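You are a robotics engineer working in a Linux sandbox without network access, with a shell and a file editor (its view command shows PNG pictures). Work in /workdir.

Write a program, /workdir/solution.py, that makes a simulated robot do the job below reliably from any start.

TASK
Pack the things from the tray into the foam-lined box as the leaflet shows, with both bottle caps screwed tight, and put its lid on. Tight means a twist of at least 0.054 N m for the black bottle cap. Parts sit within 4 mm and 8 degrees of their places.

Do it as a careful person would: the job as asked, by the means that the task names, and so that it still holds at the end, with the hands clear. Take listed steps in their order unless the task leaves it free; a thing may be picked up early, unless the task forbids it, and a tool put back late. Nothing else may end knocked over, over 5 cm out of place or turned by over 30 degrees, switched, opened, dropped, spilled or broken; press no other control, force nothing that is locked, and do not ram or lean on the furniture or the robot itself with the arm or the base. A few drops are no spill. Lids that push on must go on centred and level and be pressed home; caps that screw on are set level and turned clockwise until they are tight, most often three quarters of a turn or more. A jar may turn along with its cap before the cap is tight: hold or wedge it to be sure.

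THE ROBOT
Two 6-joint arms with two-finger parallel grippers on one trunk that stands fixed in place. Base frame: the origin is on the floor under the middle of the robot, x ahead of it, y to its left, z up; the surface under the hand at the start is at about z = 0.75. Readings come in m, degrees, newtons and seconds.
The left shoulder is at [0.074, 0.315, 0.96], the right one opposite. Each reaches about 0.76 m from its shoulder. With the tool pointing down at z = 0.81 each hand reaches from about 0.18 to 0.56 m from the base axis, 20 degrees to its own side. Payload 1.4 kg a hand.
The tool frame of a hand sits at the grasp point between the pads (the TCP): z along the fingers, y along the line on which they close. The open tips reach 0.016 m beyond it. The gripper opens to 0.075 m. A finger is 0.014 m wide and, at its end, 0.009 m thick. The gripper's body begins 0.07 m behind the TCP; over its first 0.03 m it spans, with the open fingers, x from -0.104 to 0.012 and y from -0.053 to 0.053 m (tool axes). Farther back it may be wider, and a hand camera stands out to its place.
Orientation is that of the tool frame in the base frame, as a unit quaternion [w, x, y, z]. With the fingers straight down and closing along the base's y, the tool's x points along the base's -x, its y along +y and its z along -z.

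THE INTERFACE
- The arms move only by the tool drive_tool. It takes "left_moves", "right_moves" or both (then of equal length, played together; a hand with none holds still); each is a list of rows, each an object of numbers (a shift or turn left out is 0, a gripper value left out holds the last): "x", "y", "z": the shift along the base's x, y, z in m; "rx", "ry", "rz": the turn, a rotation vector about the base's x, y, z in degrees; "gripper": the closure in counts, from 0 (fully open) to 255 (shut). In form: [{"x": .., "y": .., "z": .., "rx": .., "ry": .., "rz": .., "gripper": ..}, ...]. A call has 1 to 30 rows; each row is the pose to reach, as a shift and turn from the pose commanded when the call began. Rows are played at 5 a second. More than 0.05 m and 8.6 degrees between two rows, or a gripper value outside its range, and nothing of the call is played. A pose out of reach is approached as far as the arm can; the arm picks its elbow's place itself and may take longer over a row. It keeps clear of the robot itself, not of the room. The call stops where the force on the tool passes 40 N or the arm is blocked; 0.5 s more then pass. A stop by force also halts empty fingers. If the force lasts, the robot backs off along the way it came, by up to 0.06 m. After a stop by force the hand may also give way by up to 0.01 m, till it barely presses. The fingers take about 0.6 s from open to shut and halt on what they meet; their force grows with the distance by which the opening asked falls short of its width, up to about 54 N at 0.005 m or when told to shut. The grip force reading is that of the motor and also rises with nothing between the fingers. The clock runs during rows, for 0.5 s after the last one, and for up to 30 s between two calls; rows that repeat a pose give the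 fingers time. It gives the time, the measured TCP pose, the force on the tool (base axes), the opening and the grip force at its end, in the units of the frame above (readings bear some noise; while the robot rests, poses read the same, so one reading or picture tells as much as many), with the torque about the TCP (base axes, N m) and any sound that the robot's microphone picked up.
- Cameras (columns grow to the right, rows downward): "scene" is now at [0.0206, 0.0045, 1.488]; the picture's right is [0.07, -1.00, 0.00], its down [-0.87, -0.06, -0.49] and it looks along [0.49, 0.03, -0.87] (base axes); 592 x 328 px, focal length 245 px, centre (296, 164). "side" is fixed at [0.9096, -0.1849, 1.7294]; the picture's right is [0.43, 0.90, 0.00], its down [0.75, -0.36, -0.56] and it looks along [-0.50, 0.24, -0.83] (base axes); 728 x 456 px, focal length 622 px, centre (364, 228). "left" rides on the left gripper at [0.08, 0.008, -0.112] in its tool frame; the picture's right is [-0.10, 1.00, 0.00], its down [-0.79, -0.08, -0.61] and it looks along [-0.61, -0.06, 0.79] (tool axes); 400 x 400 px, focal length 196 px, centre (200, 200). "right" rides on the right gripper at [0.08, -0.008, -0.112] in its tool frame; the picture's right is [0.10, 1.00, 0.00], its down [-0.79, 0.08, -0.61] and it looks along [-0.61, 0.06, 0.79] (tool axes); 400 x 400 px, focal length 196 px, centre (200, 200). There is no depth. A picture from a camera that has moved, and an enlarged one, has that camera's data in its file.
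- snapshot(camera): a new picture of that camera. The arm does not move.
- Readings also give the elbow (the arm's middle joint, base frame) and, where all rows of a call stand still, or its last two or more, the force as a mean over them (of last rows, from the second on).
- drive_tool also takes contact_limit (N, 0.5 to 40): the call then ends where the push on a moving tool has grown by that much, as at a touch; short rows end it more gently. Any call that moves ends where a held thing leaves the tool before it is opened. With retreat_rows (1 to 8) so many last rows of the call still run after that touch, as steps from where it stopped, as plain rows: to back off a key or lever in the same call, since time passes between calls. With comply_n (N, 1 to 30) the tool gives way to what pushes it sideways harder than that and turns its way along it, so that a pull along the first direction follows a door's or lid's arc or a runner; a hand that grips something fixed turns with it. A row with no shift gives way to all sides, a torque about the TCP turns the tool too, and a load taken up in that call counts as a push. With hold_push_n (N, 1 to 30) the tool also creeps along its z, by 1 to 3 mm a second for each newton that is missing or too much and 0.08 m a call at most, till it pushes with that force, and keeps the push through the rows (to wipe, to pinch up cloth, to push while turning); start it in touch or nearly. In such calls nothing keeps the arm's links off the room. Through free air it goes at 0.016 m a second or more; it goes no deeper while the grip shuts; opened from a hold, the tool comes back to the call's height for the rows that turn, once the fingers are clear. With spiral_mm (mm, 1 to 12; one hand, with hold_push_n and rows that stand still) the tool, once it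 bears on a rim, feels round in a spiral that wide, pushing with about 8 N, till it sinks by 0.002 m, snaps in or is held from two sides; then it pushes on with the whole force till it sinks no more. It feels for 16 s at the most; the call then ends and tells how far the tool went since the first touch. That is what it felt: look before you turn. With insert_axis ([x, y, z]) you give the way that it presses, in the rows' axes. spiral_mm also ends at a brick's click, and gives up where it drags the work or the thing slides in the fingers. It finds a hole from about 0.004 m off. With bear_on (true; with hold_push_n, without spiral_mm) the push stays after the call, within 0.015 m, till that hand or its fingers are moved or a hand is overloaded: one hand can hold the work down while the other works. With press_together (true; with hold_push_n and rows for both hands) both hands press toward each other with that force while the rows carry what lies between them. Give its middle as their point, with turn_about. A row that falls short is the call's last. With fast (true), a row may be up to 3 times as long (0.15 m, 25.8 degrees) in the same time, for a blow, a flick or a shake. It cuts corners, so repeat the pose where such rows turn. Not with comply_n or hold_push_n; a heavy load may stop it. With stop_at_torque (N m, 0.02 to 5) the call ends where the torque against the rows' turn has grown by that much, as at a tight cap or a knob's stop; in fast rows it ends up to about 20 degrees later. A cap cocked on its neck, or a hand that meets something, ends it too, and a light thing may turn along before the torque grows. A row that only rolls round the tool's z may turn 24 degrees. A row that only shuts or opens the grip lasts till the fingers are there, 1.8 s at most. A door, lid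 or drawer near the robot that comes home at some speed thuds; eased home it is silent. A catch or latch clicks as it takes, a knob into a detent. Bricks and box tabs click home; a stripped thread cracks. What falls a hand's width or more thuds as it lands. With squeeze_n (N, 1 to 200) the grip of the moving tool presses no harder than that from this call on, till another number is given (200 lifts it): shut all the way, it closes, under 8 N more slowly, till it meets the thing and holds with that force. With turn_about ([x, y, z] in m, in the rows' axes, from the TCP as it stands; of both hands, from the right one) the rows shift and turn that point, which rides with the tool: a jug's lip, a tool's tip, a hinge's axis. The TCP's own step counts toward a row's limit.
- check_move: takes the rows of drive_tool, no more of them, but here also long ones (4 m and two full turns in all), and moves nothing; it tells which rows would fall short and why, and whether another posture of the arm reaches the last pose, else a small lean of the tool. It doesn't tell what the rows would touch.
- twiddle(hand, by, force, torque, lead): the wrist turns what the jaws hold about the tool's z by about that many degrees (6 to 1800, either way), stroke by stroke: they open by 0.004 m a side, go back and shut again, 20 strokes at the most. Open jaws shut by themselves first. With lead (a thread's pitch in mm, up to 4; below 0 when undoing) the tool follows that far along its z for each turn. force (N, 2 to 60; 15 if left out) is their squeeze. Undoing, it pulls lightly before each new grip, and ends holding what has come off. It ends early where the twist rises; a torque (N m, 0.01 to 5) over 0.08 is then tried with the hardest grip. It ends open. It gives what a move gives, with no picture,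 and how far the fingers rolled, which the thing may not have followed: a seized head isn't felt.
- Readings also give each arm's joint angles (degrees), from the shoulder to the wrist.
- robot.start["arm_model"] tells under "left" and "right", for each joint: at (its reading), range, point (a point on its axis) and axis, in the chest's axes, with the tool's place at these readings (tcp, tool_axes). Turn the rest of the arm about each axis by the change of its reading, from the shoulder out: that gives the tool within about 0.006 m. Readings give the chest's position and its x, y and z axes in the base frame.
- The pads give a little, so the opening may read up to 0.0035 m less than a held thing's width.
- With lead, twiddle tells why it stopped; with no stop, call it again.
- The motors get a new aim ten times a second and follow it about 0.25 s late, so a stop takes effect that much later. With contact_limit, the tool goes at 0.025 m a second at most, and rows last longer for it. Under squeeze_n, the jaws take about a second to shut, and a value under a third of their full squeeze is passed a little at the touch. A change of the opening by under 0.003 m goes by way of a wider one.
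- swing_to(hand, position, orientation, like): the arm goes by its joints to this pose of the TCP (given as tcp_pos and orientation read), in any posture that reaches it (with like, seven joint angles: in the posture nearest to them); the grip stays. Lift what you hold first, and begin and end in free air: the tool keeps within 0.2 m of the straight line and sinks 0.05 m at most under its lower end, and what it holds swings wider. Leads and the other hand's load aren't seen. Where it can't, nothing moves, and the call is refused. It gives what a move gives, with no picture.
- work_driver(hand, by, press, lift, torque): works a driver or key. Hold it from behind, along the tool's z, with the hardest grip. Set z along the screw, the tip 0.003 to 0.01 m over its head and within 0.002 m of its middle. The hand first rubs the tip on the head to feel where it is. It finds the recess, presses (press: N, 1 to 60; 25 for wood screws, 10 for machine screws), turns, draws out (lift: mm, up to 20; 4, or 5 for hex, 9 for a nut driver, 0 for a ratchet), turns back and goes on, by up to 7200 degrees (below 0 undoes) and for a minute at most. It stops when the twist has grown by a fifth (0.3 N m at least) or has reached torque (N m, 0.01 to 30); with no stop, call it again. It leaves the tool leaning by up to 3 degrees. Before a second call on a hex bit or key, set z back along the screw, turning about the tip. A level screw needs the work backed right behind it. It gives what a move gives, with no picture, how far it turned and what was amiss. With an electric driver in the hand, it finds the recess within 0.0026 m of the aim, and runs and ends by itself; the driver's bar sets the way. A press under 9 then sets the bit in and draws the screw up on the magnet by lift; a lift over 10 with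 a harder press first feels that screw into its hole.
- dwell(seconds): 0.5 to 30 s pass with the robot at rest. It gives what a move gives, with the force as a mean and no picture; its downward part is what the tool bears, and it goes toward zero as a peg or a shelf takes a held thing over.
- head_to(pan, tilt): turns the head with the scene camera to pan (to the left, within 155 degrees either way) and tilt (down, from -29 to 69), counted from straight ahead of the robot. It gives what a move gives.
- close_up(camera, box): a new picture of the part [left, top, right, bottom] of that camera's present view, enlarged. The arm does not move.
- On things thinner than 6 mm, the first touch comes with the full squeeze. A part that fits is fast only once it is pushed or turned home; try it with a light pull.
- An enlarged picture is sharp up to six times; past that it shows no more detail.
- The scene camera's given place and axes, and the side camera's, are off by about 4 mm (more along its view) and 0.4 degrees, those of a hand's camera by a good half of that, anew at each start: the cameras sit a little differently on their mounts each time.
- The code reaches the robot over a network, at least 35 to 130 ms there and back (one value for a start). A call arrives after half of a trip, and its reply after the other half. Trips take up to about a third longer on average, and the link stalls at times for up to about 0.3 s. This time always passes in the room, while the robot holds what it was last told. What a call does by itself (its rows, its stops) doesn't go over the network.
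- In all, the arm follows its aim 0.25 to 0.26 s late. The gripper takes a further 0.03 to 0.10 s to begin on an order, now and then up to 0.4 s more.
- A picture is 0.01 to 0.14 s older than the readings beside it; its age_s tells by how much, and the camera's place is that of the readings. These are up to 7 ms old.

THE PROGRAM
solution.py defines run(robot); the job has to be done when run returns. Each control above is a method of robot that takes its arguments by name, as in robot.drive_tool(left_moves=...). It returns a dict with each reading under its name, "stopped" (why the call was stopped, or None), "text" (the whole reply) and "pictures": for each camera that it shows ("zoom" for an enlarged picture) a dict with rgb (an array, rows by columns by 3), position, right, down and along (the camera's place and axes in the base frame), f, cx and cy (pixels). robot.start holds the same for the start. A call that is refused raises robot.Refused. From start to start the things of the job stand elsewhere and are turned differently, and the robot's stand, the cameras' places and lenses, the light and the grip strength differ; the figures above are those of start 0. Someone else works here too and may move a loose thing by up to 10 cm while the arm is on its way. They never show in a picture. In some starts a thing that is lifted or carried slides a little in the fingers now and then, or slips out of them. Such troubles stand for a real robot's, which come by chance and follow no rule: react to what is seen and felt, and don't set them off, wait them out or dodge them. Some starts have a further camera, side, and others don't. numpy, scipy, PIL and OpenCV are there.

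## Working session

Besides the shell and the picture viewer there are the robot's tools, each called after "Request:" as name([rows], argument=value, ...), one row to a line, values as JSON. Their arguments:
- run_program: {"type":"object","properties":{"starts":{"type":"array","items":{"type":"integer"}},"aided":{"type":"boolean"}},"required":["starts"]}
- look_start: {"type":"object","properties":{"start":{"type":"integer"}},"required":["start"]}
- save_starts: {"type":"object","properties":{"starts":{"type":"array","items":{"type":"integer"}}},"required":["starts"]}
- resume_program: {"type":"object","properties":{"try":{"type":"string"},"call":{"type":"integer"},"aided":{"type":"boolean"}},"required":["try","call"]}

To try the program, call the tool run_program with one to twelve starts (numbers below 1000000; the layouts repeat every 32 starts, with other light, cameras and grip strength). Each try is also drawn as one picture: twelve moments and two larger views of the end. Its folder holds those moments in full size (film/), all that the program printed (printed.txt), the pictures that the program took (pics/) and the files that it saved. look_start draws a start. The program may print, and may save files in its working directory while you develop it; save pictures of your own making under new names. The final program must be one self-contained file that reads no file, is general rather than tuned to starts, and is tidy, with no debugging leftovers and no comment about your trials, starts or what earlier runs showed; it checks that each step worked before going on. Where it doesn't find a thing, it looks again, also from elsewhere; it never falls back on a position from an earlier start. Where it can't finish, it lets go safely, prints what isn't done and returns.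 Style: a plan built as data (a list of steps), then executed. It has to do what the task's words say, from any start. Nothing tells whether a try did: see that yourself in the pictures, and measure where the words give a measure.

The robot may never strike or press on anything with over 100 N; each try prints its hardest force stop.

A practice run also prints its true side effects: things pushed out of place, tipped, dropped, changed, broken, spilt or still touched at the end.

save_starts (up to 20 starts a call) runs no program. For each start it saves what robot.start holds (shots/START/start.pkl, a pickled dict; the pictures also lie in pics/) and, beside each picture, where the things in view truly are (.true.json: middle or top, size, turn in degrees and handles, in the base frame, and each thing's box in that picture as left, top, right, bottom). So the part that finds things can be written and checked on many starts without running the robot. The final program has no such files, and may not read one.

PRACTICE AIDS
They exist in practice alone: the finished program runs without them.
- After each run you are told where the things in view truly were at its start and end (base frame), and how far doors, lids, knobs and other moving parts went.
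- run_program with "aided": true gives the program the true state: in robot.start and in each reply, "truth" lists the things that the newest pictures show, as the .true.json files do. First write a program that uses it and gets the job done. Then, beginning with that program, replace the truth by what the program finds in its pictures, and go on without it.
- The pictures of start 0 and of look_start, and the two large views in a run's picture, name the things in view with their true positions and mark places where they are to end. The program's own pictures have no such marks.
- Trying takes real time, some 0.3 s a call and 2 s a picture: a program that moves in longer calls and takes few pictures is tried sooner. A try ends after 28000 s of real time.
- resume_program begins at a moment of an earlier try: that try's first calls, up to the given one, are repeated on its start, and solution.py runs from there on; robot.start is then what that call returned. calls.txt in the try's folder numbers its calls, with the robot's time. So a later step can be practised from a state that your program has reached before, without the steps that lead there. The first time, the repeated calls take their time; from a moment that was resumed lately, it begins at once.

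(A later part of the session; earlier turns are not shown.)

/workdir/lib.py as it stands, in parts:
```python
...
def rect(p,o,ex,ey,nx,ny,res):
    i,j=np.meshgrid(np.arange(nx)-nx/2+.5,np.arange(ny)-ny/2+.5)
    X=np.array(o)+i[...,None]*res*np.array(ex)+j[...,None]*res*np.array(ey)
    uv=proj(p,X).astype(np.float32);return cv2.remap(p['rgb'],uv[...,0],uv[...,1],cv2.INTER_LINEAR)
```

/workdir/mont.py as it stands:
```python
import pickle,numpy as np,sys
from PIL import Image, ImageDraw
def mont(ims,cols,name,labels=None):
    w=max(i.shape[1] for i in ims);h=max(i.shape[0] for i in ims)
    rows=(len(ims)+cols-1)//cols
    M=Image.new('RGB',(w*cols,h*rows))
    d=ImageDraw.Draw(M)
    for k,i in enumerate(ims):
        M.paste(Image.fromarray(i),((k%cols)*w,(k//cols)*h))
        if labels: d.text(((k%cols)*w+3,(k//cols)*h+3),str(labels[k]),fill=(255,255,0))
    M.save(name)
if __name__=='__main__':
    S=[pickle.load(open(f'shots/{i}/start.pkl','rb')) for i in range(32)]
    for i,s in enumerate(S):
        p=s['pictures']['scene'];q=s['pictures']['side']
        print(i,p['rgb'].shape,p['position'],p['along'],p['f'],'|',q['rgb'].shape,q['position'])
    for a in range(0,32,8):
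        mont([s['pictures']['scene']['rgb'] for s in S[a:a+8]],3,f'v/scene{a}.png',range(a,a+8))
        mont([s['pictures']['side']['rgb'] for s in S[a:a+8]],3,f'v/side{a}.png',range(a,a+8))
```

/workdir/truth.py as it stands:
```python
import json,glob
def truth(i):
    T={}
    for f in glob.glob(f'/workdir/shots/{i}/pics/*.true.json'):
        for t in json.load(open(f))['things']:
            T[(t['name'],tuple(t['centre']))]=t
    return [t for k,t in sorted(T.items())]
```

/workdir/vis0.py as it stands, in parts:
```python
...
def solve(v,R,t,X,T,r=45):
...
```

View /workdir/v/a.png

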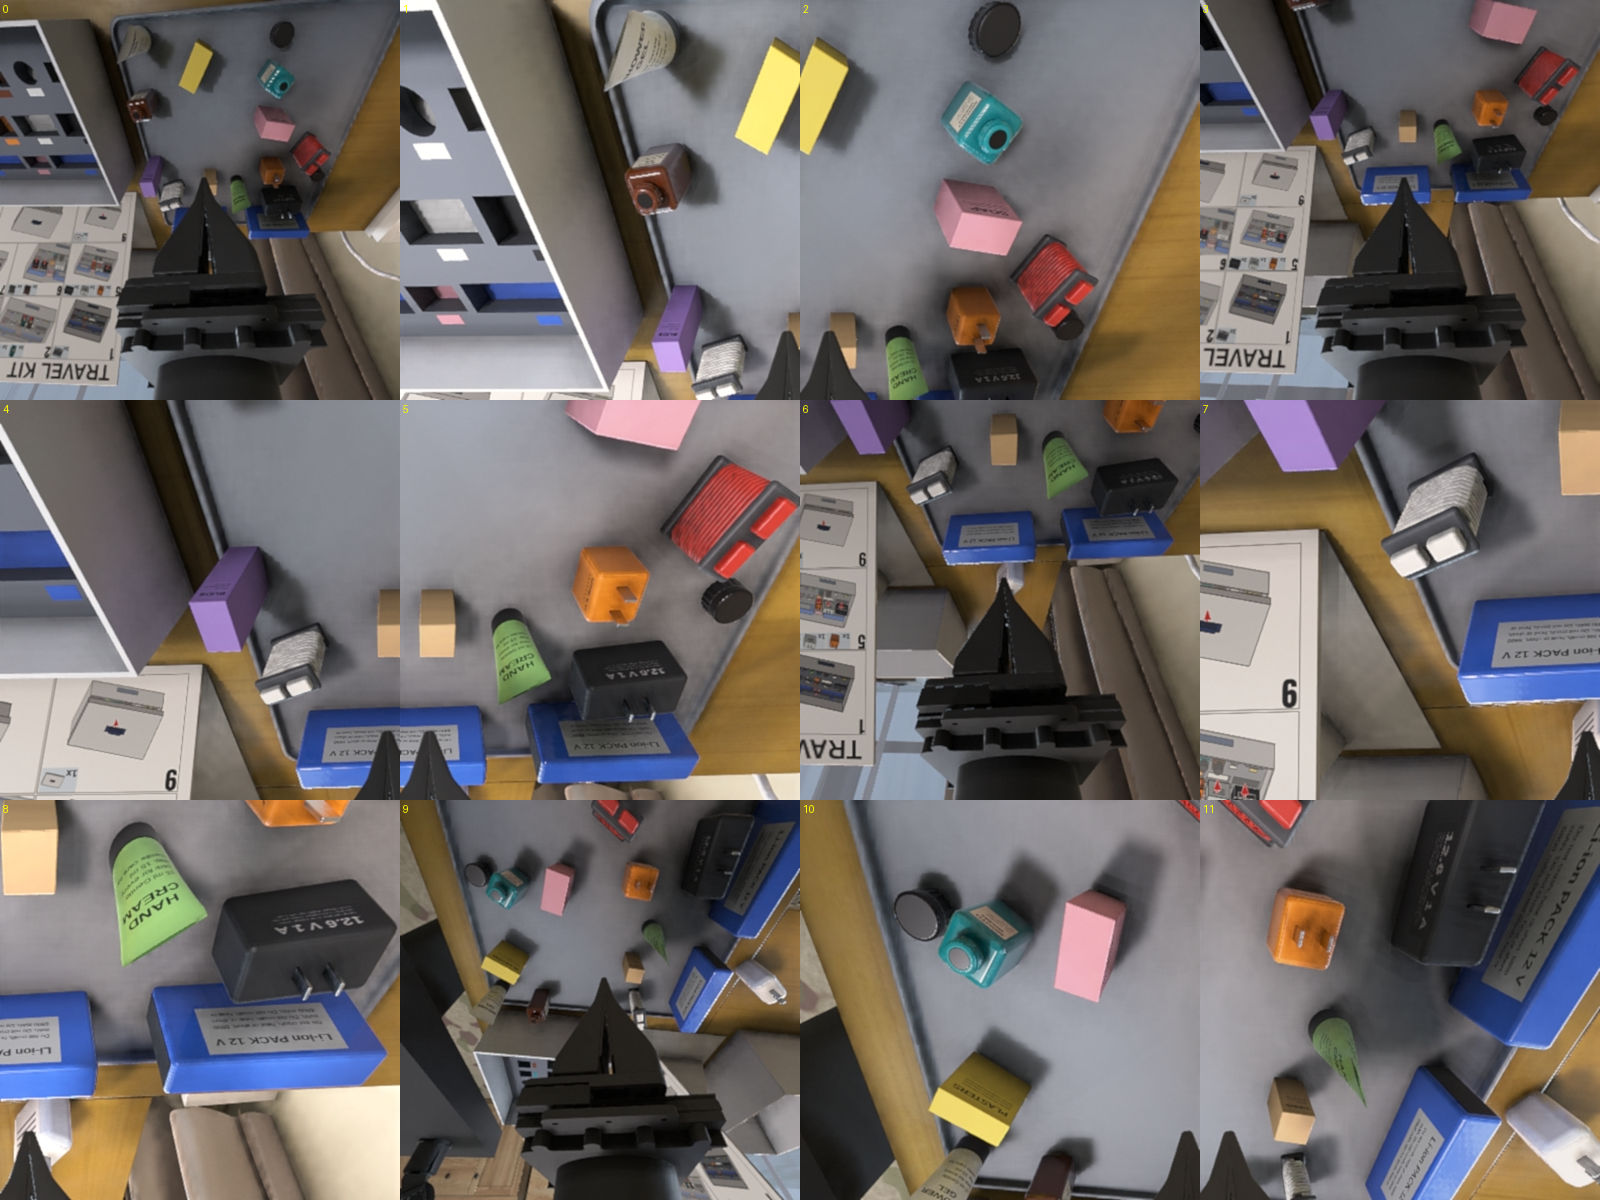

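```bash
cd /workdir && python -c "
from lib import *
from truth import truth
from mont import mont
ims=[]
for i in range(32):
    s=pickle.load(open(f'shots/{i}/start.pkl','rb'));b=[t for t in truth(i) if 'box' in t['name']][0]
    print(i,np.round(s['left_tcp_pos'],2),np.round(s['right_tcp_pos'],2),b['centre'][:2],b['yaw'],np.round(s['pictures']['scene']['position'],2),s['pictures']['scene']['rgb'].shape[:2],round(s['pictures']['scene']['f']))
    im=rect(s['pictures']['scene'],[.45,0,.76],[0,-1,0],[-1,0,0],400,240,.0035);ims.append(im)
mont(ims[:16],4,'v/a.png',range(16));mont(ims[16:],4,'v/b.png',range(16,32))
"
```

```text
0 [0.21 0.51 0.98] [ 0.27 -0.02  0.98] [0.38, 0.036] -90.0 [0.02 0.   1.49] (328, 592) 245
1 [0.24 0.49 0.98] [ 0.26 -0.07  0.98] [0.375, -0.053] -84.0 [0.02 0.01 1.49] (328, 592) 197
2 [0.27 0.46 0.98] [ 0.29 -0.16  1.  ] [0.477, -0.111] -89.0 [1.11 0.3  1.68] (328, 592) 411
3 [0.29 0.43 0.98] [ 0.33 -0.21  0.98] [0.433, -0.152] -90.0 [0.85 0.46 1.67] (328, 592) 347
4 [0.26 0.46 0.98] [ 0.3  -0.16  0.98] [0.404, -0.108] -89.0 [0.68 0.61 1.65] (328, 592) 376
5 [0.28 0.43 1.02] [ 0.33 -0.22  1.01] [0.493, -0.15] -95.0 [0.04 0.39 1.72] (328, 592) 360
6 [0.24 0.49 1.01] [ 0.27 -0.06  0.98] [0.359, -0.034] -104.0 [0.88 0.65 1.58] (328, 592) 350
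7 [0.24 0.48 0.97] [ 0.26 -0.09  1.02] [0.413, -0.06] -84.0 [0.85 0.61 1.54] (328, 592) 325
8 [0.2  0.52 1.02] [ 0.27 -0.    0.98] [0.384, 0.053] -88.0 [0.97 0.59 1.6 ] (328, 592) 348
9 [0.27 0.45 0.98] [ 0.3  -0.15  0.98] [0.365, -0.093] -89.0 [ 0.94 -0.34  1.69] (328, 592) 407
10 [0.28 0.43 0.98] [ 0.34 -0.2   0.98] [0.373, -0.149] -89.0 [ 0.02 -0.02  1.49] (328, 592) 197
11 [0.28 0.43 0.98] [ 0.29 -0.16  1.01] [0.439, -0.205] 93.0 [ 1.15 -0.16  1.69] (328, 592) 451
12 [0.26 0.46 0.98] [ 0.32 -0.1   0.98] [0.318, -0.098] -92.0 [0.85 0.59 1.51] (328, 592) 404
13 [0.25 0.48 1.01] [ 0.26 -0.08  1.01] [0.389, -0.054] -95.0 [0.92 0.64 1.43] (328, 592) 407
14 [0.24 0.48 0.98] [ 0.31 -0.13  0.98] [0.314, -0.059] -93.0 [ 1.05 -0.06  1.62] (328, 592) 439
15 [0.24 0.49 0.98] [ 0.26 -0.06  0.98] [0.362, -0.046] -94.0 [0.88 0.47 1.64] (328, 592) 377
16 [0.21 0.51 1.02] [ 0.27 -0.04  0.98] [0.416, 0.057] -90.0 [0.06 0.48 1.75] (328, 592) 373
17 [0.25 0.48 0.98] [ 0.26 -0.1   1.02] [0.351, -0.06] -89.0 [0.95 0.11 1.76] (328, 592) 411
18 [0.34 0.2  0.98] [ 0.31 -0.12  0.98] [0.386, -0.059] -94.0 [ 0.02 -0.    1.49] (328, 592) 229
19 [0.25 0.48 0.98] [ 0.27 -0.07  0.98] [0.417, -0.065] -81.0 [0.63 0.56 1.73] (328, 592) 321
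20 [0.22 0.51 0.98] [ 0.27 -0.04  0.98] [0.46, -0.008] -91.0 [0.4  0.69 1.71] (328, 592) 325
21 [0.21 0.51 0.98] [ 0.27 -0.05  0.98] [0.337, -0.001] -91.0 [0.49 0.75 1.57] (328, 592) 380
22 [0.21 0.52 0.98] [ 0.27 -0.05  0.98] [0.354, 0.008] -90.0 [0.71 0.57 1.65] (328, 592) 365
23 [0.25 0.48 0.98] [ 0.26 -0.08  0.98] [0.359, -0.059] -83.0 [0.97 0.56 2.  ] (328, 592) 451
24 [0.21 0.52 0.98] [ 0.27 -0.03  0.98] [0.452, 0.04] -91.0 [0.37 0.64 1.71] (328, 592) 371
25 [0.26 0.47 0.98] [ 0.32 -0.11  0.98] [0.38, -0.067] -88.0 [ 1.03 -0.36  1.59] (328, 592) 435
26 [0.27 0.46 0.98] [ 0.29 -0.17  1.01] [0.318, -0.116] -93.0 [ 1.06 -0.4   1.54] (328, 592) 451
27 [0.25 0.47 1.02] [ 0.3  -0.14  0.98] [0.416, -0.107] -82.0 [0.81 0.45 1.69] (328, 592) 332
28 [0.33 0.34 1.01] [ 0.27 -0.    0.98] [0.414, 0.05] -88.0 [1.12 0.13 1.67] (328, 592) 423
29 [0.26 0.47 1.03] [ 0.31 -0.12  0.98] [0.441, -0.084] 95.0 [0.69 0.56 1.74] (328, 592) 317
30 [0.23 0.49 0.98] [ 0.27 -0.04  1.  ] [0.458, -0.047] -92.0 [0.77 0.7  1.61] (328, 592) 382
31 [0.28 0.44 0.98] [ 0.29 -0.17  1.  ] [0.37, -0.114] -89.0 [ 1.06 -0.09  1.7 ] (328, 592) 446
```

View /workdir/v/a.png

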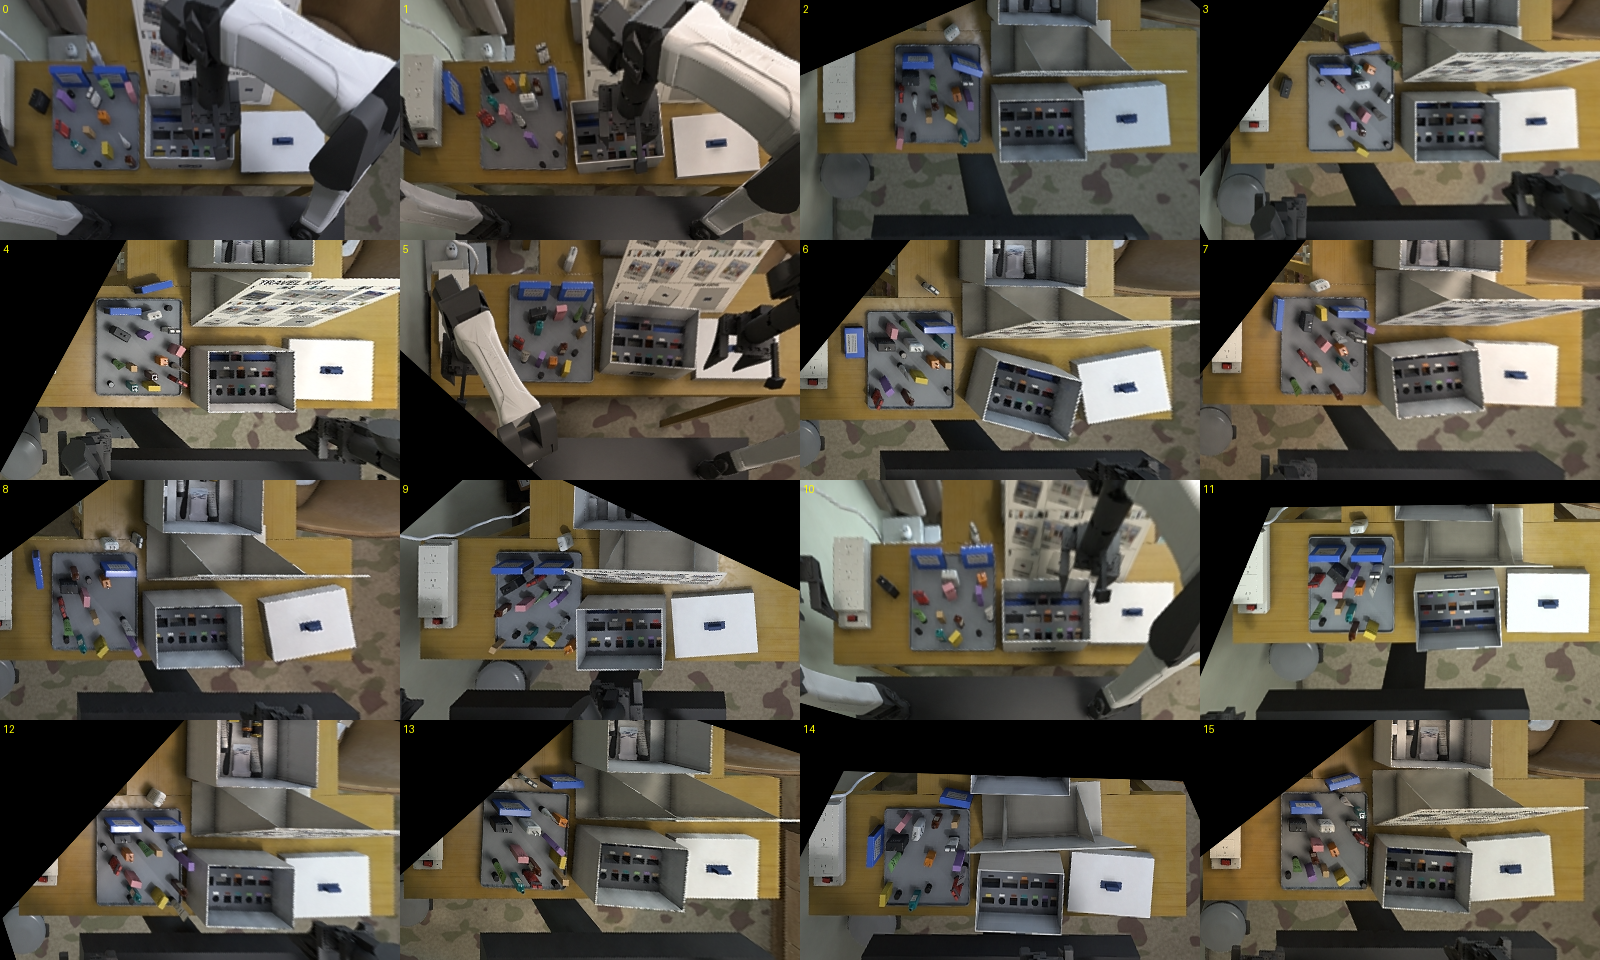

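View /workdir/v/b.png

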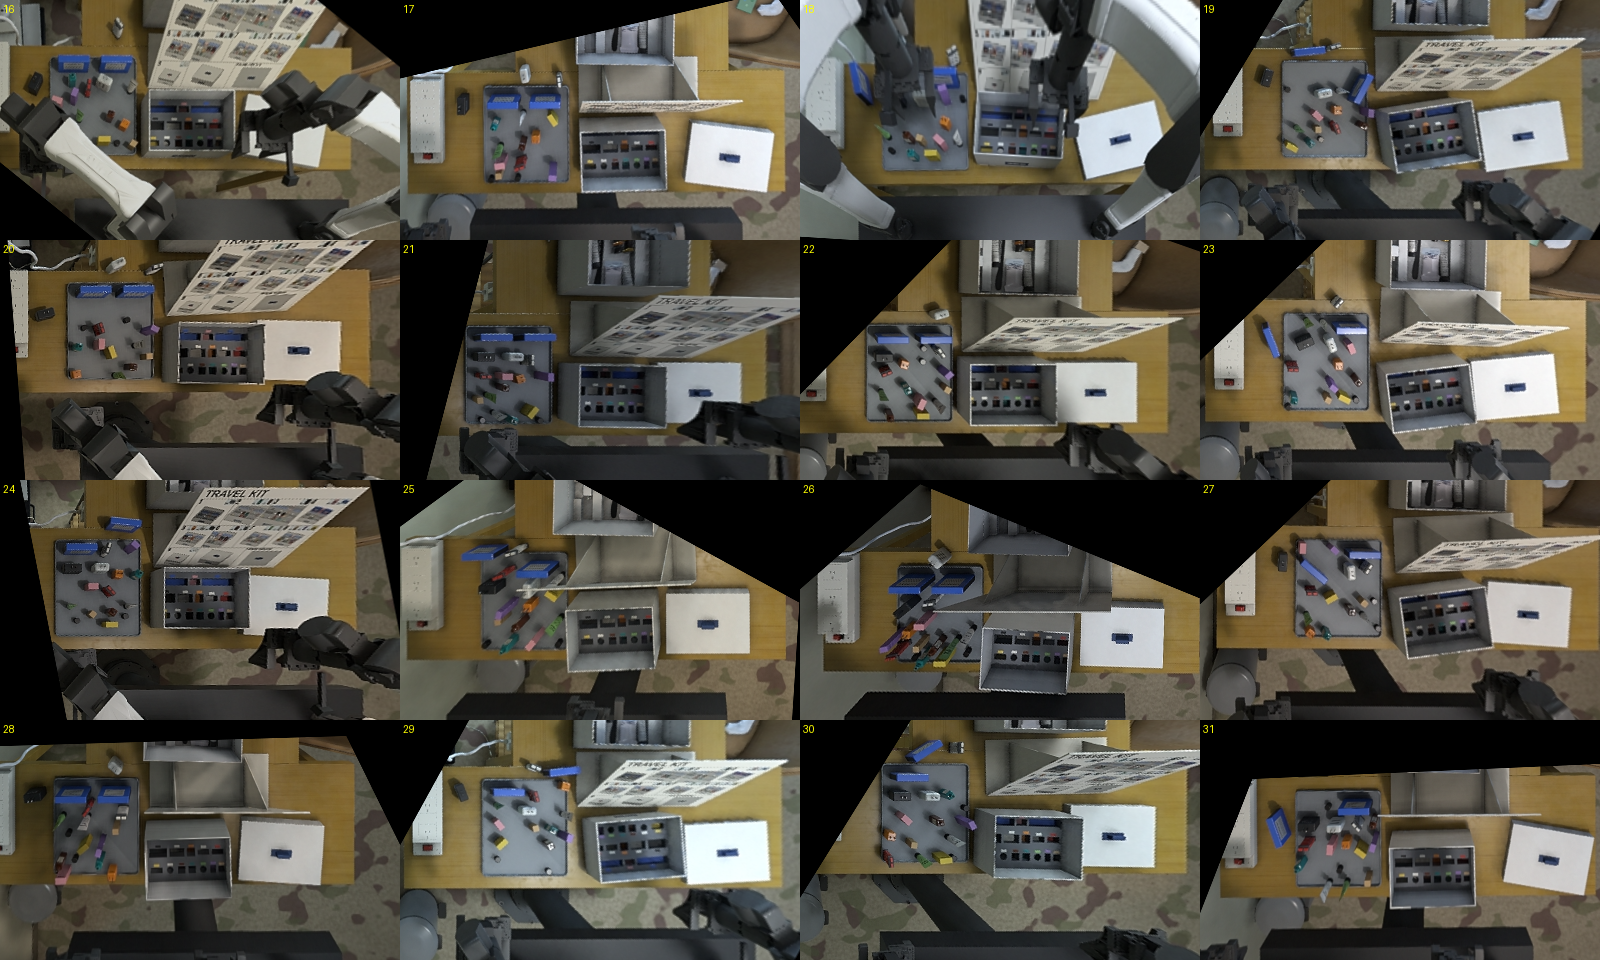

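```bash
mkdir -p /workdir/src && cd /workdir && cat > src/10_geo.py <<'EOF'
"""Packs the travel kit as its leaflet shows and closes the box.

The cameras find the box, the tray, the lid and every part by fitting shape models to
edges in the pictures. Each arm is first calibrated against the box. A planner picks
grasps, and resting places where a part has to change hands or be stood up.
Lengths are in metres and angles in radians, unless a name or a comment says otherwise.
"""
import itertools
from dataclasses import dataclass, field

import cv2
import numpy as np
from scipy.ndimage import maximum_filter
from scipy.spatial import ConvexHull
from scipy.spatial.transform import Rotation

MM = 1e-3
DEG = np.pi / 180
X, Y, Z = 0, 1, 2
TABLE_Z = 0.75


class Trouble(Exception):
    """A step did not work."""


# ---------------------------------------------------------------- poses (4 x 4 matrices)

def turn(axis, angle):
    """Turn about one axis; an array of angles gives an array of poses."""
    angle = np.asarray(angle, float)
    pose = np.zeros(angle.shape + (4, 4))
    i, j = (axis + 1) % 3, (axis + 2) % 3
    pose[..., axis, axis] = pose[..., 3, 3] = 1
    pose[..., i, i] = pose[..., j, j] = np.cos(angle)
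    pose[..., j, i] = np.sin(angle)
    pose[..., i, j] = -np.sin(angle)
    return pose


def shift(x=0.0, y=0.0, z=0.0):
    """Translation; arrays give an array of poses."""
    point = np.stack(np.broadcast_arrays(x, y, z), -1)
    pose = np.tile(np.eye(4), point.shape[:-1] + (1, 1))
    pose[..., :3, 3] = point
    return pose


def to_pose(step):
    """Pose from a rotation vector and a translation."""
    pose = shift(*step[3:])
    pose[:3, :3] = Rotation.from_rotvec(step[:3]).as_matrix()
    return pose


def to_step(pose):
    """Rotation vector and translation of a pose."""
    return np.concatenate([Rotation.from_matrix(pose[..., :3, :3]).as_rotvec(), pose[..., :3, 3]], -1)


def inverse(pose):
    return np.linalg.inv(pose)


def apply(pose, points):
    return np.asarray(points) @ np.swapaxes(pose[..., :3, :3], -1, -2) + pose[..., None, :3, 3]


def standing(x, y, z, yaw):
    return shift(x, y, z) @ turn(Z, yaw)


def yaw_of(pose):
    return np.arctan2(pose[..., 1, 0], pose[..., 0, 0])


def gap(a, b):
    """Distance and angle between two poses."""
    step = to_step(inverse(a) @ b)
    return np.linalg.norm(step[3:]), np.linalg.norm(step[:3])


def blend(a, b, part):
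    """The pose that lies the given part of the way from a to b."""
    pose = a @ to_pose(to_step(inverse(a) @ b) * part)
    return pose


def unit(vectors):
    vectors = np.asarray(vectors, float)
    return vectors / np.maximum(np.linalg.norm(vectors, axis=-1, keepdims=True), 1e-12)


def spread(turns_deg, shifts_mm):
    """Standard deviations of a pose, in its own axes."""
    return np.r_[np.broadcast_to(turns_deg, 3) * DEG, np.broadcast_to(shifts_mm, 3) * MM] + 1e-7


# ---------------------------------------------------------------- kinematics

SHOULDER = {'left': shift(0.06, 0.3, 0.96), 'right': shift(0.06, -0.3, 0.96)}
POINT_DOWN = turn(Y, np.pi)
JOINT_AXES = (Z, Y, Y, Y, X, Z)
LINKS = (shift(0.02), shift(z=0.264), shift(0.245, 0, 0.06), shift(z=-0.074), shift(),
         shift(-0.044, 0, -0.1663) @ POINT_DOWN)
JOINT_LOW = np.array([-148, -88, -88, -178, -88, -118]) * DEG
JOINT_HIGH = np.array([148, 118, 85, -2, 88, 118]) * DEG


def link_frames(joints):
    """The frame behind each joint and, last, the tool; all in the shoulder's frame."""
    frames, pose = [], np.eye(4)
    for i, (axis, link) in enumerate(zip(JOINT_AXES, LINKS)):
        frames.append(pose @ turn(axis, joints[..., i]))
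        pose = frames[-1] @ link
    return frames + [pose]


def forward(joints):
    return link_frames(joints)[-1]


def backward(tool):
    """Joint angles for tool poses in the shoulder's frame; NaN where out of reach."""
    hand = tool @ inverse(LINKS[5])
    wrist = hand[..., :3, 3]
    swing = np.arctan2(wrist[..., 1], wrist[..., 0])
    m = turn(Z, -swing) @ hand
    pitch = np.arctan2(m[..., 0, 2], m[..., 2, 2])
    out = np.hypot(wrist[..., 0], wrist[..., 1]) - 0.02 + 0.074 * np.sin(pitch)
    up = wrist[..., 2] + 0.074 * np.cos(pitch)
    upper, fore = 0.264, np.hypot(0.245, 0.06)
    cosine = (out ** 2 + up ** 2 - upper ** 2 - fore ** 2) / (2 * upper * fore)
    bend = np.where(abs(cosine) <= 1, np.arccos(np.clip(cosine, -1, 1)), np.nan)
    lift = np.arctan2(out, up) - np.arctan2(fore * np.sin(bend), upper + fore * np.cos(bend))
    elbow = bend - np.arctan2(0.245, 0.06)
    return np.stack([swing, lift, elbow, pitch - lift - elbow, -np.arcsin(np.clip(m[..., 1, 2], -1, 1)),
                     np.arctan2(m[..., 1, 0], m[..., 1, 1])], -1)


def weight_torques(joints):
    """Torque of the arm's own weight about each joint."""
    frames = link_frames(joints)
    at = [frame[..., :3, 3] for frame in frames]
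    hand = (frames[6] @ [-0.04, 0, -0.09, 1])[..., :3]
    masses = [(1.3, (at[1] + at[2]) / 2), (1.0, (at[2] + at[3]) / 2), (0.4, (at[3] + at[4]) / 2), (0.35, at[4]),
              (0.6, hand)]
    torques = []
    for i, axis in enumerate(JOINT_AXES):
        lever = sum(mass * (place - at[i]) for mass, place in masses[max(i - 1, 0):])
        torques.append((np.cross(lever, [0, 0, -9.81]) * frames[i][..., :3, axis]).sum(-1))
    return np.stack(torques, -1)


EOF
cat > src/20_shape.py <<'EOF'
# ---------------------------------------------------------------- shapes (given in mm)

class Solid:
    """A convex body: the hull of some corners, grown by a rounding radius."""

    def __init__(self, corners, radius=0.0):
        self.corners = np.asarray(corners, float) * MM
        self.radius = radius * MM
        self.hull = ConvexHull(self.corners)
        self.planes = np.unique(self.hull.equations.round(6), axis=0) - [0, 0, 0, self.radius]
        self.middle = (self.corners.min(0) + self.corners.max(0)) / 2
        self.reach = np.linalg.norm(self.corners - self.middle, axis=1).max() + self.radius

    def edges(self):
        """Each edge as its two ends, the normals of its two faces and the radius."""
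        faces, normals = self.hull.simplices, self.hull.equations[:, :3]
        for i, neighbours in enumerate(self.hull.neighbors):
            for j in neighbours[neighbours > i]:
                if normals[i] @ normals[j] < 0.9999:
                    a, b = self.corners[np.intersect1d(faces[i], faces[j])]
                    yield a, b, normals[i], normals[j], self.radius

    def hides(self, points, eye, margin):
        """Which of the sight lines from the points to the eye pass through the body."""
        sight = eye - points
        depth = points @ self.planes[:, :3].T + self.planes[:, 3] - margin
        rate = sight @ self.planes[:, :3].T
        crossing = -depth / np.where(abs(rate) < 1e-12, 1e-12, rate)
        enter = np.where(rate <= -1e-12, crossing, 0).max(1)
        leave = np.where(rate > -1e-12, crossing, 1).min(1)
        return np.maximum(enter, 0) < np.minimum(leave, 1)


def block(width, depth, bottom, top, x=0.0, y=0.0, radius=0.0):
    return Solid([(x + i * (width / 2 - radius), y + j * (depth / 2 - radius), z)
                  for i in (-1, 1) for j in (-1, 1) for z in (bottom + radius, top - radius)], radius)


def oblong(width, depth, z, x=0.0, y=0.0):
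    return [(x + i * width / 2, y + j * depth / 2, z) for i, j in ((-1, -1), (1, -1), (1, 1), (-1, 1))]


def ring(diameter, z, x=0.0, y=0.0, sides=24):
    return [(x + diameter / 2 * np.cos(a), y + diameter / 2 * np.sin(a), z)
            for a in (np.arange(sides) + 0.5) * 2 * np.pi / sides]


def drum(diameter, bottom, top, radius=0.0):
    return Solid(ring(diameter - 2 * radius, bottom + radius) + ring(diameter - 2 * radius, top - radius), radius)


def outline(corners):
    """The edges of a closed line drawn on a flat face, anticlockwise as seen from outside."""
    corners = np.asarray(corners, float) * MM
    normal = unit(np.cross(corners[1] - corners[0], corners[2] - corners[1]))
    return [(a, b, normal, normal, 0.0) for a, b in zip(corners, np.roll(corners, -1, 0))]


class Shape:
    """Points along the edges of a thing, and the solids that it is made of."""

    def __init__(self, solids, edges=None, spacing=2.5):
        self.solids = solids
        rows = []
        for a, b, first, second, radius in edges or [edge for solid in solids for edge in solid.edges()]:
            length = np.linalg.norm(b - a)
            count = max(1, int(length / (spacing * MM)))
            for part in (np.arange(count) + 0.5) / count:
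                rows.append(np.r_[a + part * (b - a), (b - a) / length, first, second, radius])
        rows = np.array(rows)
        self.points, self.along, self.first, self.second, self.radius = np.split(rows, [3, 6, 9, 12], 1)
        self.low = np.min([solid.corners.min(0) - solid.radius for solid in solids], 0)
        self.high = np.max([solid.corners.max(0) + solid.radius for solid in solids], 0)
        self.middle = (self.low + self.high) / 2
        self.size = self.high - self.low

    def contour(self, eye):
        """The edge points that face an eye (in the shape's frame), and which of them are on the outline."""
        sight = unit(eye - self.points)
        first, second = (self.first * sight).sum(1), (self.second * sight).sum(1)
        rim = (first > 0) != (second > 0)
        bend = (self.first * self.second).sum(1)
        crease = (np.minimum(first, second) > 0.12) & ((bend < 0.7) | (bend > 0.9999))
        outward = self.first + self.second
        across = unit(np.cross(self.along, sight))
        across *= np.sign((across * outward).sum(1))[:, None]
        points = self.points + self.radius * np.where(rim[:, None], across, unit(outward))
        return points, np.flatnonzero(rim | crease), rim


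EOF
cat > src/30_cat.py <<'EOF'
# ---------------------------------------------------------------- the kit

FOAM_TOP, POCKET_FLOOR, BOX_TOP = 30, 10, 90
POCKETS = {  # middle and size in the box's frame; round ones have no depth
    'left battery': (-77, 61, 105, 25), 'soap': (0, 61, 36, 22), 'right battery': (77, 61, 105, 25),
    'adaptor': (-98, 5, 62, 32), 'heater': (-33, 5, 52, 29), 'charger': (15.5, 5, 29, 29),
    'white reel': (58, 5, 40, 20), 'red reel': (107, 5, 40, 20),
    'plasters': (-105, -55, 42, 20), 'white tube': (-58, -55, 24, 0), 'brown bottle': (-18, -55, 26, 26),
    'teal bottle': (18, -55, 26, 26), 'green tube': (56, -55, 24, 0), 'cotton buds': (90, -55, 20, 28),
    'thread': (119, -55, 22, 22)}


def box_shape(filled=(), spacing=4.0):
    edges = outline(oblong(276, 196, BOX_TOP)) + outline(oblong(270, 190, BOX_TOP))
    for name, (x, y, width, depth) in POCKETS.items():
        edges += outline(oblong(18, 8, FOAM_TOP + 0.3, x, y + (depth or width) / 2 + 7))
        if name not in filled:
            edges += outline(oblong(width, depth, FOAM_TOP, x, y) if depth else ring(width, FOAM_TOP, x, y, 16))
    walls = [block(276, 3, 0, BOX_TOP, y=y) for y in (-96.5, 96.5)]
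    walls += [block(3, 196, 0, BOX_TOP, x=x) for x in (-136.5, 136.5)]
    return Shape(walls + [block(270, 190, 0, FOAM_TOP)], edges, spacing)


def gripper_solids(opening):
    """The fingers and the hand's body in the tool's frame."""
    half = opening / MM / 2
    profile = [(7, 14, 4), (-5, 14, 4), (7, -15, 8), (-33, -15, 8), (9, -54, 23), (-70, -40, 16), (-95, -54, 23)]
    fingers = [Solid([(x, side * (half + t), z) for x, z, thick in profile for t in (0, thick)]) for side in (-1, 1)]
    return fingers + [block(118, 108, -200, -54, x=-46)]


EOF
cat > src/40_see.py <<'EOF'
# ---------------------------------------------------------------- pictures and model fitting

def camera_pose(picture):
    pose = shift(*picture['position'])
    pose[:3, :3] = Rotation.from_matrix(np.c_[picture['right'], picture['down'], picture['along']]).as_matrix()
    return pose


class View:
    """A picture with its camera's pose, and what of the robot stands in its way."""

    def __init__(self, picture, pose=None, blockers=()):
        self.rgb = np.asarray(picture['rgb'], np.uint8)
        self.focal = float(picture['f'])
        self.centre = np.array([picture['cx'], picture['cy']], float) - 0.5
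        self.pose = camera_pose(picture) if pose is None else pose
        self.blockers = list(blockers)
        self.levels = {}

    def level(self, index):
        """The picture in contrast units, halved in size index times."""
        if index not in self.levels:
            if index:
                self.levels[index] = cv2.pyrDown(self.level(index - 1))
            else:
                self.levels[0] = 8 * np.log(cv2.GaussianBlur(self.rgb.astype(np.float32), (0, 0), 0.6) + 50)
        return self.levels[index]

    def project(self, points):
        local = apply(inverse(self.pose), points)
        return local[..., :2] / np.maximum(local[..., 2:], 1e-3) * self.focal + self.centre

    def sees(self, points, blockers=(), margin=1 * MM):
        """Which points lie in the picture and are not behind a (pose, solids) blocker."""
        pixels = self.project(points)
        seen = (pixels > 3).all(1) & (pixels < np.array(self.rgb.shape[1::-1]) - 4).all(1)
        for pose, solids in [*self.blockers, *blockers]:
            if seen.any():
                local = apply(inverse(pose), np.vstack([points[seen], self.pose[:3, 3]]))
                seen[seen] = ~hidden(local[:-1], local[-1], solids, margin)
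        return seen

    def edge_peaks(self, pixels, normals, reach, index):
        """Offsets and strengths of the edges that cross short lines through the pixels."""
        offsets = np.arange(-reach - 1, reach + 1.01, 0.5)
        lines = pixels[:, None] / 2 ** index + offsets[:, None] * normals[:, None]
        sideways = (normals[:, ::-1] * [1, -1])[:, None]
        profile = sum(sample(self.level(index), lines + k * sideways, cv2.INTER_CUBIC) for k in (-1, 0, 1)) / 3
        slope = np.linalg.norm(profile[:, 2:] - profile[:, :-2], axis=2)
        before, here, after = slope[:, :-2], slope[:, 1:-1], slope[:, 2:]
        place = offsets[2:-2] + 0.25 * (before - after) / np.minimum(before - 2 * here + after, -1e-6)
        peak = (here > before) & (here >= after)
        return np.where(peak, place, 0), np.where(peak, here, 0)


def sample(image, pixels, how=cv2.INTER_LINEAR):
    pixels = np.clip(pixels, -10, 30000).astype(np.float32)
    return cv2.remap(image, pixels[..., 0], pixels[..., 1], how, borderMode=cv2.BORDER_REPLICATE)


def hidden(points, eye, solids, margin):
    sight = unit(points - eye)
    result = np.zeros(len(points), bool)
    for solid in solids:
        offset = solid.middle - eye
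        near = offset @ offset - (sight @ offset) ** 2 < (solid.reach + abs(margin)) ** 2
        if near.any():
            result[near] |= solid.hides(points[near], eye, margin)
    return result


def visible_edges(shape, pose, view, blockers=()):
    """The edge points of a shape that a view shows, with their directions, in the shape's frame."""
    eye = (inverse(pose) @ view.pose)[:3, 3]
    points, index, rim = shape.contour(eye)
    index = index[view.sees(apply(pose, points[index]), blockers)]
    index = index[~hidden(points[index], eye, shape.solids, -0.3 * MM)]
    return points[index], shape.along[index], rim[index]


def edge_geometry(points, along, pose, view):
    """Pixels and picture normals of edge points, and how a small step of the pose moves them along those."""
    relative = inverse(view.pose) @ pose
    local, direction = apply(relative, points), along @ relative[:3, :3].T
    flat = local[:, :2] / local[:, 2:]
    normals = unit(direction[:, :2] - flat * direction[:, 2:])[:, ::-1] * [-1, 1]
    by_shift = view.focal / local[:, 2:] * np.c_[normals, -(normals * flat).sum(1)] @ relative[:3, :3]
    return flat * view.focal + view.centre, normals, np.c_[np.cross(points, by_shift), by_shift]


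@dataclass
class Fit:
    pose: np.ndarray
    support: float      # the share of the edge points in view that lie on an edge of the picture
    count: int          # how many edge points were in view
    information: np.ndarray


def fit(shape, start, views, sigma, slack, blockers=(), expected=None):
    """Moves a shape onto the edges in the views, which are sought within some slack of it at first.

    The pose is held to the expected one (the start, if none is given) by the standard deviations sigma.
    """
    pose, expected = start, start if expected is None else expected
    distances = [np.linalg.norm(apply(start, shape.middle)[0] - view.pose[:3, 3]) for view in views]
    widths = np.array([slack * view.focal / distance for view, distance in zip(views, distances)])
    rounds = int(max(np.log(widths.max() / 0.6) / 0.35, 1)) + 2
    for step in range(rounds):
        if step % 3 == 0:
            edges = [visible_edges(shape, pose, view, blockers) for view in views]
        rows = [match_edges(*edge, pose, view, max(width * np.exp(-0.35 * step), 0.6))
                for edge, view, width in zip(edges, views, widths) if len(edge[0])]
        if not rows:
            return Fit(start, 0.0, 0, np.zeros((6, 6)))
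        slopes, offsets, strengths = (np.concatenate(column) for column in zip(*rows))
        strain, change = to_step(inverse(expected) @ pose), np.zeros(6)
        for _ in range(3):
            weights = strengths / (1 + (offsets - slopes @ change) ** 2) ** 2
            information = slopes.T @ (slopes * weights[:, None]) / 4
            change = np.linalg.solve(information + np.diag(sigma ** -2),
                                     slopes.T @ (weights * offsets) / 4 - strain / sigma ** 2)
        pose = pose @ to_pose(change)
    support = strengths * np.exp(-(offsets - slopes @ change) ** 2 / 8)
    return Fit(pose, support.mean(), len(support), information)


def match_edges(points, along, rim, pose, view, width):
    """For each edge point the likeliest edge within about width pixels, in units of that width."""
    pixels, normals, slopes = edge_geometry(points, along, pose, view)
    index = int(np.clip(np.log2(width / 1.5), 0, 3))
    narrow = width / 2 ** index
    offsets, strengths = view.edge_peaks(pixels, normals, int(2 * narrow + 1.5), index)
    best = (strengths / (strengths + 0.5) * np.exp(-offsets ** 2 / (2 * (narrow + 0.5) ** 2))).argmax(1)
    offsets, strengths = offsets[np.arange(len(best)), best], strengths[np.arange(len(best)), best]
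    return slopes / width, offsets / narrow, strengths ** 2 / (strengths ** 2 + 0.2)


def edge_maps(image, blur):
    """How clearly each pixel lies on an edge, for eight directions of the edge's normal."""
    dx, dy = cv2.Sobel(image, -1, 1, 0) / 8, cv2.Sobel(image, -1, 0, 1) / 8
    xx, xy, yy = (cv2.transform(product, np.ones((1, 3))) for product in (dx * dx, dx * dy, dy * dy))
    angles = np.arange(8) * np.pi / 8
    slopes = [np.sqrt(abs(c * c * xx + 2 * c * s * xy + s * s * yy)) for c, s in zip(np.cos(angles), np.sin(angles))]
    clear = [np.maximum(slopes[k] - slopes[k - 4], 0) for k in range(8)]
    return np.array([cv2.GaussianBlur((edge / (edge + 0.4)).astype(np.float32), (0, 0), blur) for edge in clear])


def direction_bins(normals):
    return np.round(np.arctan2(normals[:, 1], normals[:, 0]) / np.pi * 8).astype(int) % 8


def correlate(maps, layers, cells, reach):
    """Mean of the maps under a pattern of cells, for each shift of the pattern within reach (in x and y)."""
    (nx, ny), total = reach, 0
    for layer, (x, y) in zip(layers, np.round(cells).astype(int)):
        total = total + maps[layer][y - ny:y + ny + 1, x - nx:x + nx + 1]
    return total / len(layers)


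def peaks(scores, count, apart):
    """Indices of the highest local maxima."""
    tops = np.argwhere(scores >= maximum_filter(scores, apart, mode='nearest'))
    return tops[np.argsort(-scores[tuple(tops.T)], kind='stable')[:count]]


def sweep(shape, view, middle, reach, yaws, cell, count):
    """The likeliest poses of an upright shape within reach of a point, judged by its upper edges."""
    upper = np.maximum(shape.first[:, 2], shape.second[:, 2]) > 0.99
    points, along = shape.points[upper], shape.along[upper]
    heights, layer = np.unique(points[:, 2].round(3), return_inverse=True)
    reach = (np.array(reach) / cell).astype(int)
    half = reach + int(np.linalg.norm(points[:, :2], axis=1).max() / cell) + 2
    xs, ys = np.meshgrid(*(middle[i] + np.arange(-half[i], half[i] + 1) * cell for i in (X, Y)))
    planes = [view.project(np.dstack([xs, ys, np.full_like(xs, middle[Z] + height)])) for height in heights]
    maps = np.concatenate([edge_maps(sample(view.level(0), plane), 1.0) for plane in planes])
    scores = []
    for yaw in yaws:
        normals = apply(turn(Z, yaw + np.pi / 2), along)
        cells = apply(turn(Z, yaw), points)[:, :2] / cell + half
        scores.append(correlate(maps, layer * 8 + direction_bins(normals), cells, reach))
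    return [standing(middle[X] + (i - reach[X]) * cell, middle[Y] + (j - reach[Y]) * cell, middle[Z], yaws[k])
            for k, j, i in peaks(np.array(scores), count, 5)]


def align(shape, pose, view, reach, blockers=()):
    """Fits a shape in a view whose camera may point well off: by reach pixels, and rolled."""
    maps = np.pad(edge_maps(view.level(0), 1.2), ((0, 0), (reach, reach), (reach, reach)))
    guesses = []
    for roll, closer in itertools.product((-7, -3.5, 0, 3.5, 7), (-10, 0, 10)):
        relative = shift(z=closer * MM) @ turn(Z, roll * DEG) @ inverse(view.pose) @ pose
        points, along, _ = visible_edges(shape, view.pose @ relative, view, blockers)
        if len(points) < 20:
            continue
        pixels, normals, _ = edge_geometry(points[::2], along[::2], view.pose @ relative, view)
        scores = correlate(maps, direction_bins(normals), pixels + reach, (reach, reach))
        moved = np.array(np.unravel_index(scores.argmax(), scores.shape))[::-1] - reach
        before, after = (unit(np.r_[(pixels.mean(0) + d - view.centre) / view.focal, 1]) for d in (0, moved))
        guesses.append((scores.max(), view.pose @ to_pose(np.r_[np.cross(before, after), 0, 0, 0]) @ relative))
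    guesses.sort(key=lambda guess: -guess[0])
    fits = [fit(shape, guess, [view], spread(10, 40), 5 * MM, blockers) for _, guess in guesses[:3]]
    return max(fits, key=lambda found: found.support, default=Fit(pose, 0.0, 0, np.zeros((6, 6))))


EOF
cat > build.py <<'EOF'
import glob
open('/workdir/kit.py','w').write(''.join(open(f).read() for f in sorted(glob.glob('/workdir/src/*.py'))).rstrip()+'\n')
EOF
cat > dev.py <<'EOF'
import sys,pickle,time,json
sys.path.insert(0,'/workdir')
from kit import *
from mont import mont
from truth import truth
np.set_printoptions(precision=3,suppress=True,linewidth=200)
def draw(view,things,scale=2,blockers=(),img=None,col=(255,255,0)):
    im=cv2.resize(view.rgb,None,fx=scale,fy=scale,interpolation=cv2.INTER_CUBIC) if img is None else img
    for sh,po in things:
        p,a,rim=visible_edges(sh,po,view,blockers)
        for u,r in zip(view.project(apply(po,p)) if len(p) else [],rim):
            x,y=(u+.5)*scale
            im[int(y),int(x)]=col if r else (255,0,255)
    return im
def desc(p): return np.r_[p[:3,3]*1000,yaw_of(p)/DEG,np.arccos(min(1,p[2,2]))/DEG].round(1)
EOF
python build.py && cat > t5.py <<'EOF'
from dev import *
B=box_shape(spacing=6);
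for i in range(32):
    s=pickle.load(open(f'shots/{i}/start.pkl','rb'));b=[t for t in truth(i) if 'box' in t['name']][0]
    v=View(s['pictures']['scene']);t0=time.time()
    yaws=np.r_[np.arange(-125,-54,2.5),np.arange(55,126,2.5)]*DEG
    G=sweep(B,v,(.42,-.05,.75),(.25,.35),yaws,.004,6)
    F=sorted([fit(B,g,[v],spread((.3,.3,5),(20,20,4)),.004) for g in G],key=lambda f:-f.support)
    d=desc(F[0].pose)
    print(i,'%.1fs'%(time.time()-t0),d-np.r_[np.array(b['centre'][:2])*1000,750,b['yaw'],0],np.round([f.support for f in F],2))
EOF
python t5.py
```

```text
0 1.1s [-1.2 -2.5  3.7 -0.3  0.1] [0.68 0.54 0.52 0.52 0.51 0.48]
1 1.0s [-2.9 -0.5  2.5 -1.1  0.1] [0.74 0.65 0.6  0.6  0.59 0.56]
2 1.0s [-3.5  1.4  0.2  0.5  0.2] [0.85 0.59 0.55 0.53 0.53 0.5 ]
3 1.0s [15.1  6.3 -3.6  0.4  0.1] [0.82 0.66 0.63 0.63 0.6  0.58]
4 1.0s [-3.1 -2.3 -0.1 -0.8  0.1] [0.92 0.66 0.66 0.66 0.64 0.61]
5 1.1s [ 1.7  4.1 -2.9  0.3  0.1] [0.88 0.71 0.7  0.67 0.67 0.6 ]
6 0.8s [ 4.6 -7.2  0.  -0.3  0.1] [0.9  0.7  0.7  0.68 0.63 0.62]
7 1.0s [-0.2  1.7 -0.9 -0.3  0.2] [0.86 0.6  0.57 0.57 0.56 0.56]
8 1.0s [-1.5  5.3  1.4 -0.3  0.1] [0.9  0.72 0.7  0.62 0.62 0.55]
9 1.0s [ 1.1  1.1  0.4 -0.6  0.1] [0.93 0.67 0.56 0.56 0.52 0.52]
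10 0.9s [-2.4  2.9  1.  -0.4  0.1] [0.84 0.71 0.66 0.65 0.63 0.62]
11 0.9s [ 7.5  6.2 -3.1 -0.1  0.2] [0.87 0.63 0.56 0.53 0.52 0.51]
12 0.9s [-6.9 -0.1 -2.4  0.4  0.1] [0.86 0.66 0.56 0.52 0.52 0.52]
13 0.8s [ 2.3 -0.1 -0.9  0.5  0.1] [0.92 0.7  0.58 0.56 0.51 0.47]
14 0.9s [-6.3 -9.  -0.3  0.3  0.1] [0.93 0.68 0.6  0.6  0.57 0.51]
15 0.8s [ 1.  -0.3  0.9  0.4  0. ] [0.91 0.7  0.67 0.63 0.58 0.55]
16 0.9s [ 2.7  7.9 -1.8 -0.2  0.1] [0.85 0.65 0.64 0.57 0.57 0.53]
17 0.9s [ 9.6 -5.9  4.2  1.2  0.1] [0.85 0.61 0.6  0.59 0.57 0.56]
18 0.9s [ 1.7 -3.4  2.   0.8  0.1] [0.83 0.64 0.58 0.56 0.52 0.49]
19 1.0s [-5.   1.3  3.  -0.6  0. ] [0.86 0.69 0.67 0.66 0.61 0.61]
20 0.9s [ 7.7 -3.1  0.2  0.2  0. ] [0.91 0.7  0.7  0.66 0.64 0.61]
21 0.8s [ 2.1  2.4 -0.4  0.1  0.1] [0.88 0.64 0.6  0.59 0.58 0.55]
22 0.9s [9.  0.9 0.6 0.  0.1] [0.87 0.66 0.65 0.64 0.61 0.58]
23 0.9s [-1.7 -7.1  0.2  0.   0.1] [0.88 0.69 0.67 0.64 0.61 0.6 ]
24 0.9s [-2.5 -9.1 -1.   0.6  0. ] [0.92 0.68 0.67 0.62 0.59 0.58]
25 1.0s [ 2.8 -1.5  2.5  0.3  0.1] [0.87 0.59 0.57 0.52 0.51 0.5 ]
26 1.0s [ 1.2 -1.9 -1.7 -0.3  0.2] [0.93 0.71 0.67 0.62 0.6  0.56]
27 1.0s [-7.9 -3.5 -1.6 -0.4  0. ] [0.89 0.7  0.67 0.64 0.63 0.61]
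28 1.0s [ 4.5 -1.1  0.9 -0.4  0.1] [0.88 0.6  0.58 0.54 0.51 0.49]
29 0.7s [-3.4 -2.4 -2.6 -0.2  0.1] [0.86 0.72 0.66 0.65 0.64 0.63]
30 0.9s [-0.3 -4.7  4.8  0.5  0. ] [0.88 0.65 0.65 0.63 0.62 0.55]
31 0.9s [11.1  2.7 -1.5  0.8  0.2] [0.83 0.58 0.54 0.49 0.48 0.47]
```

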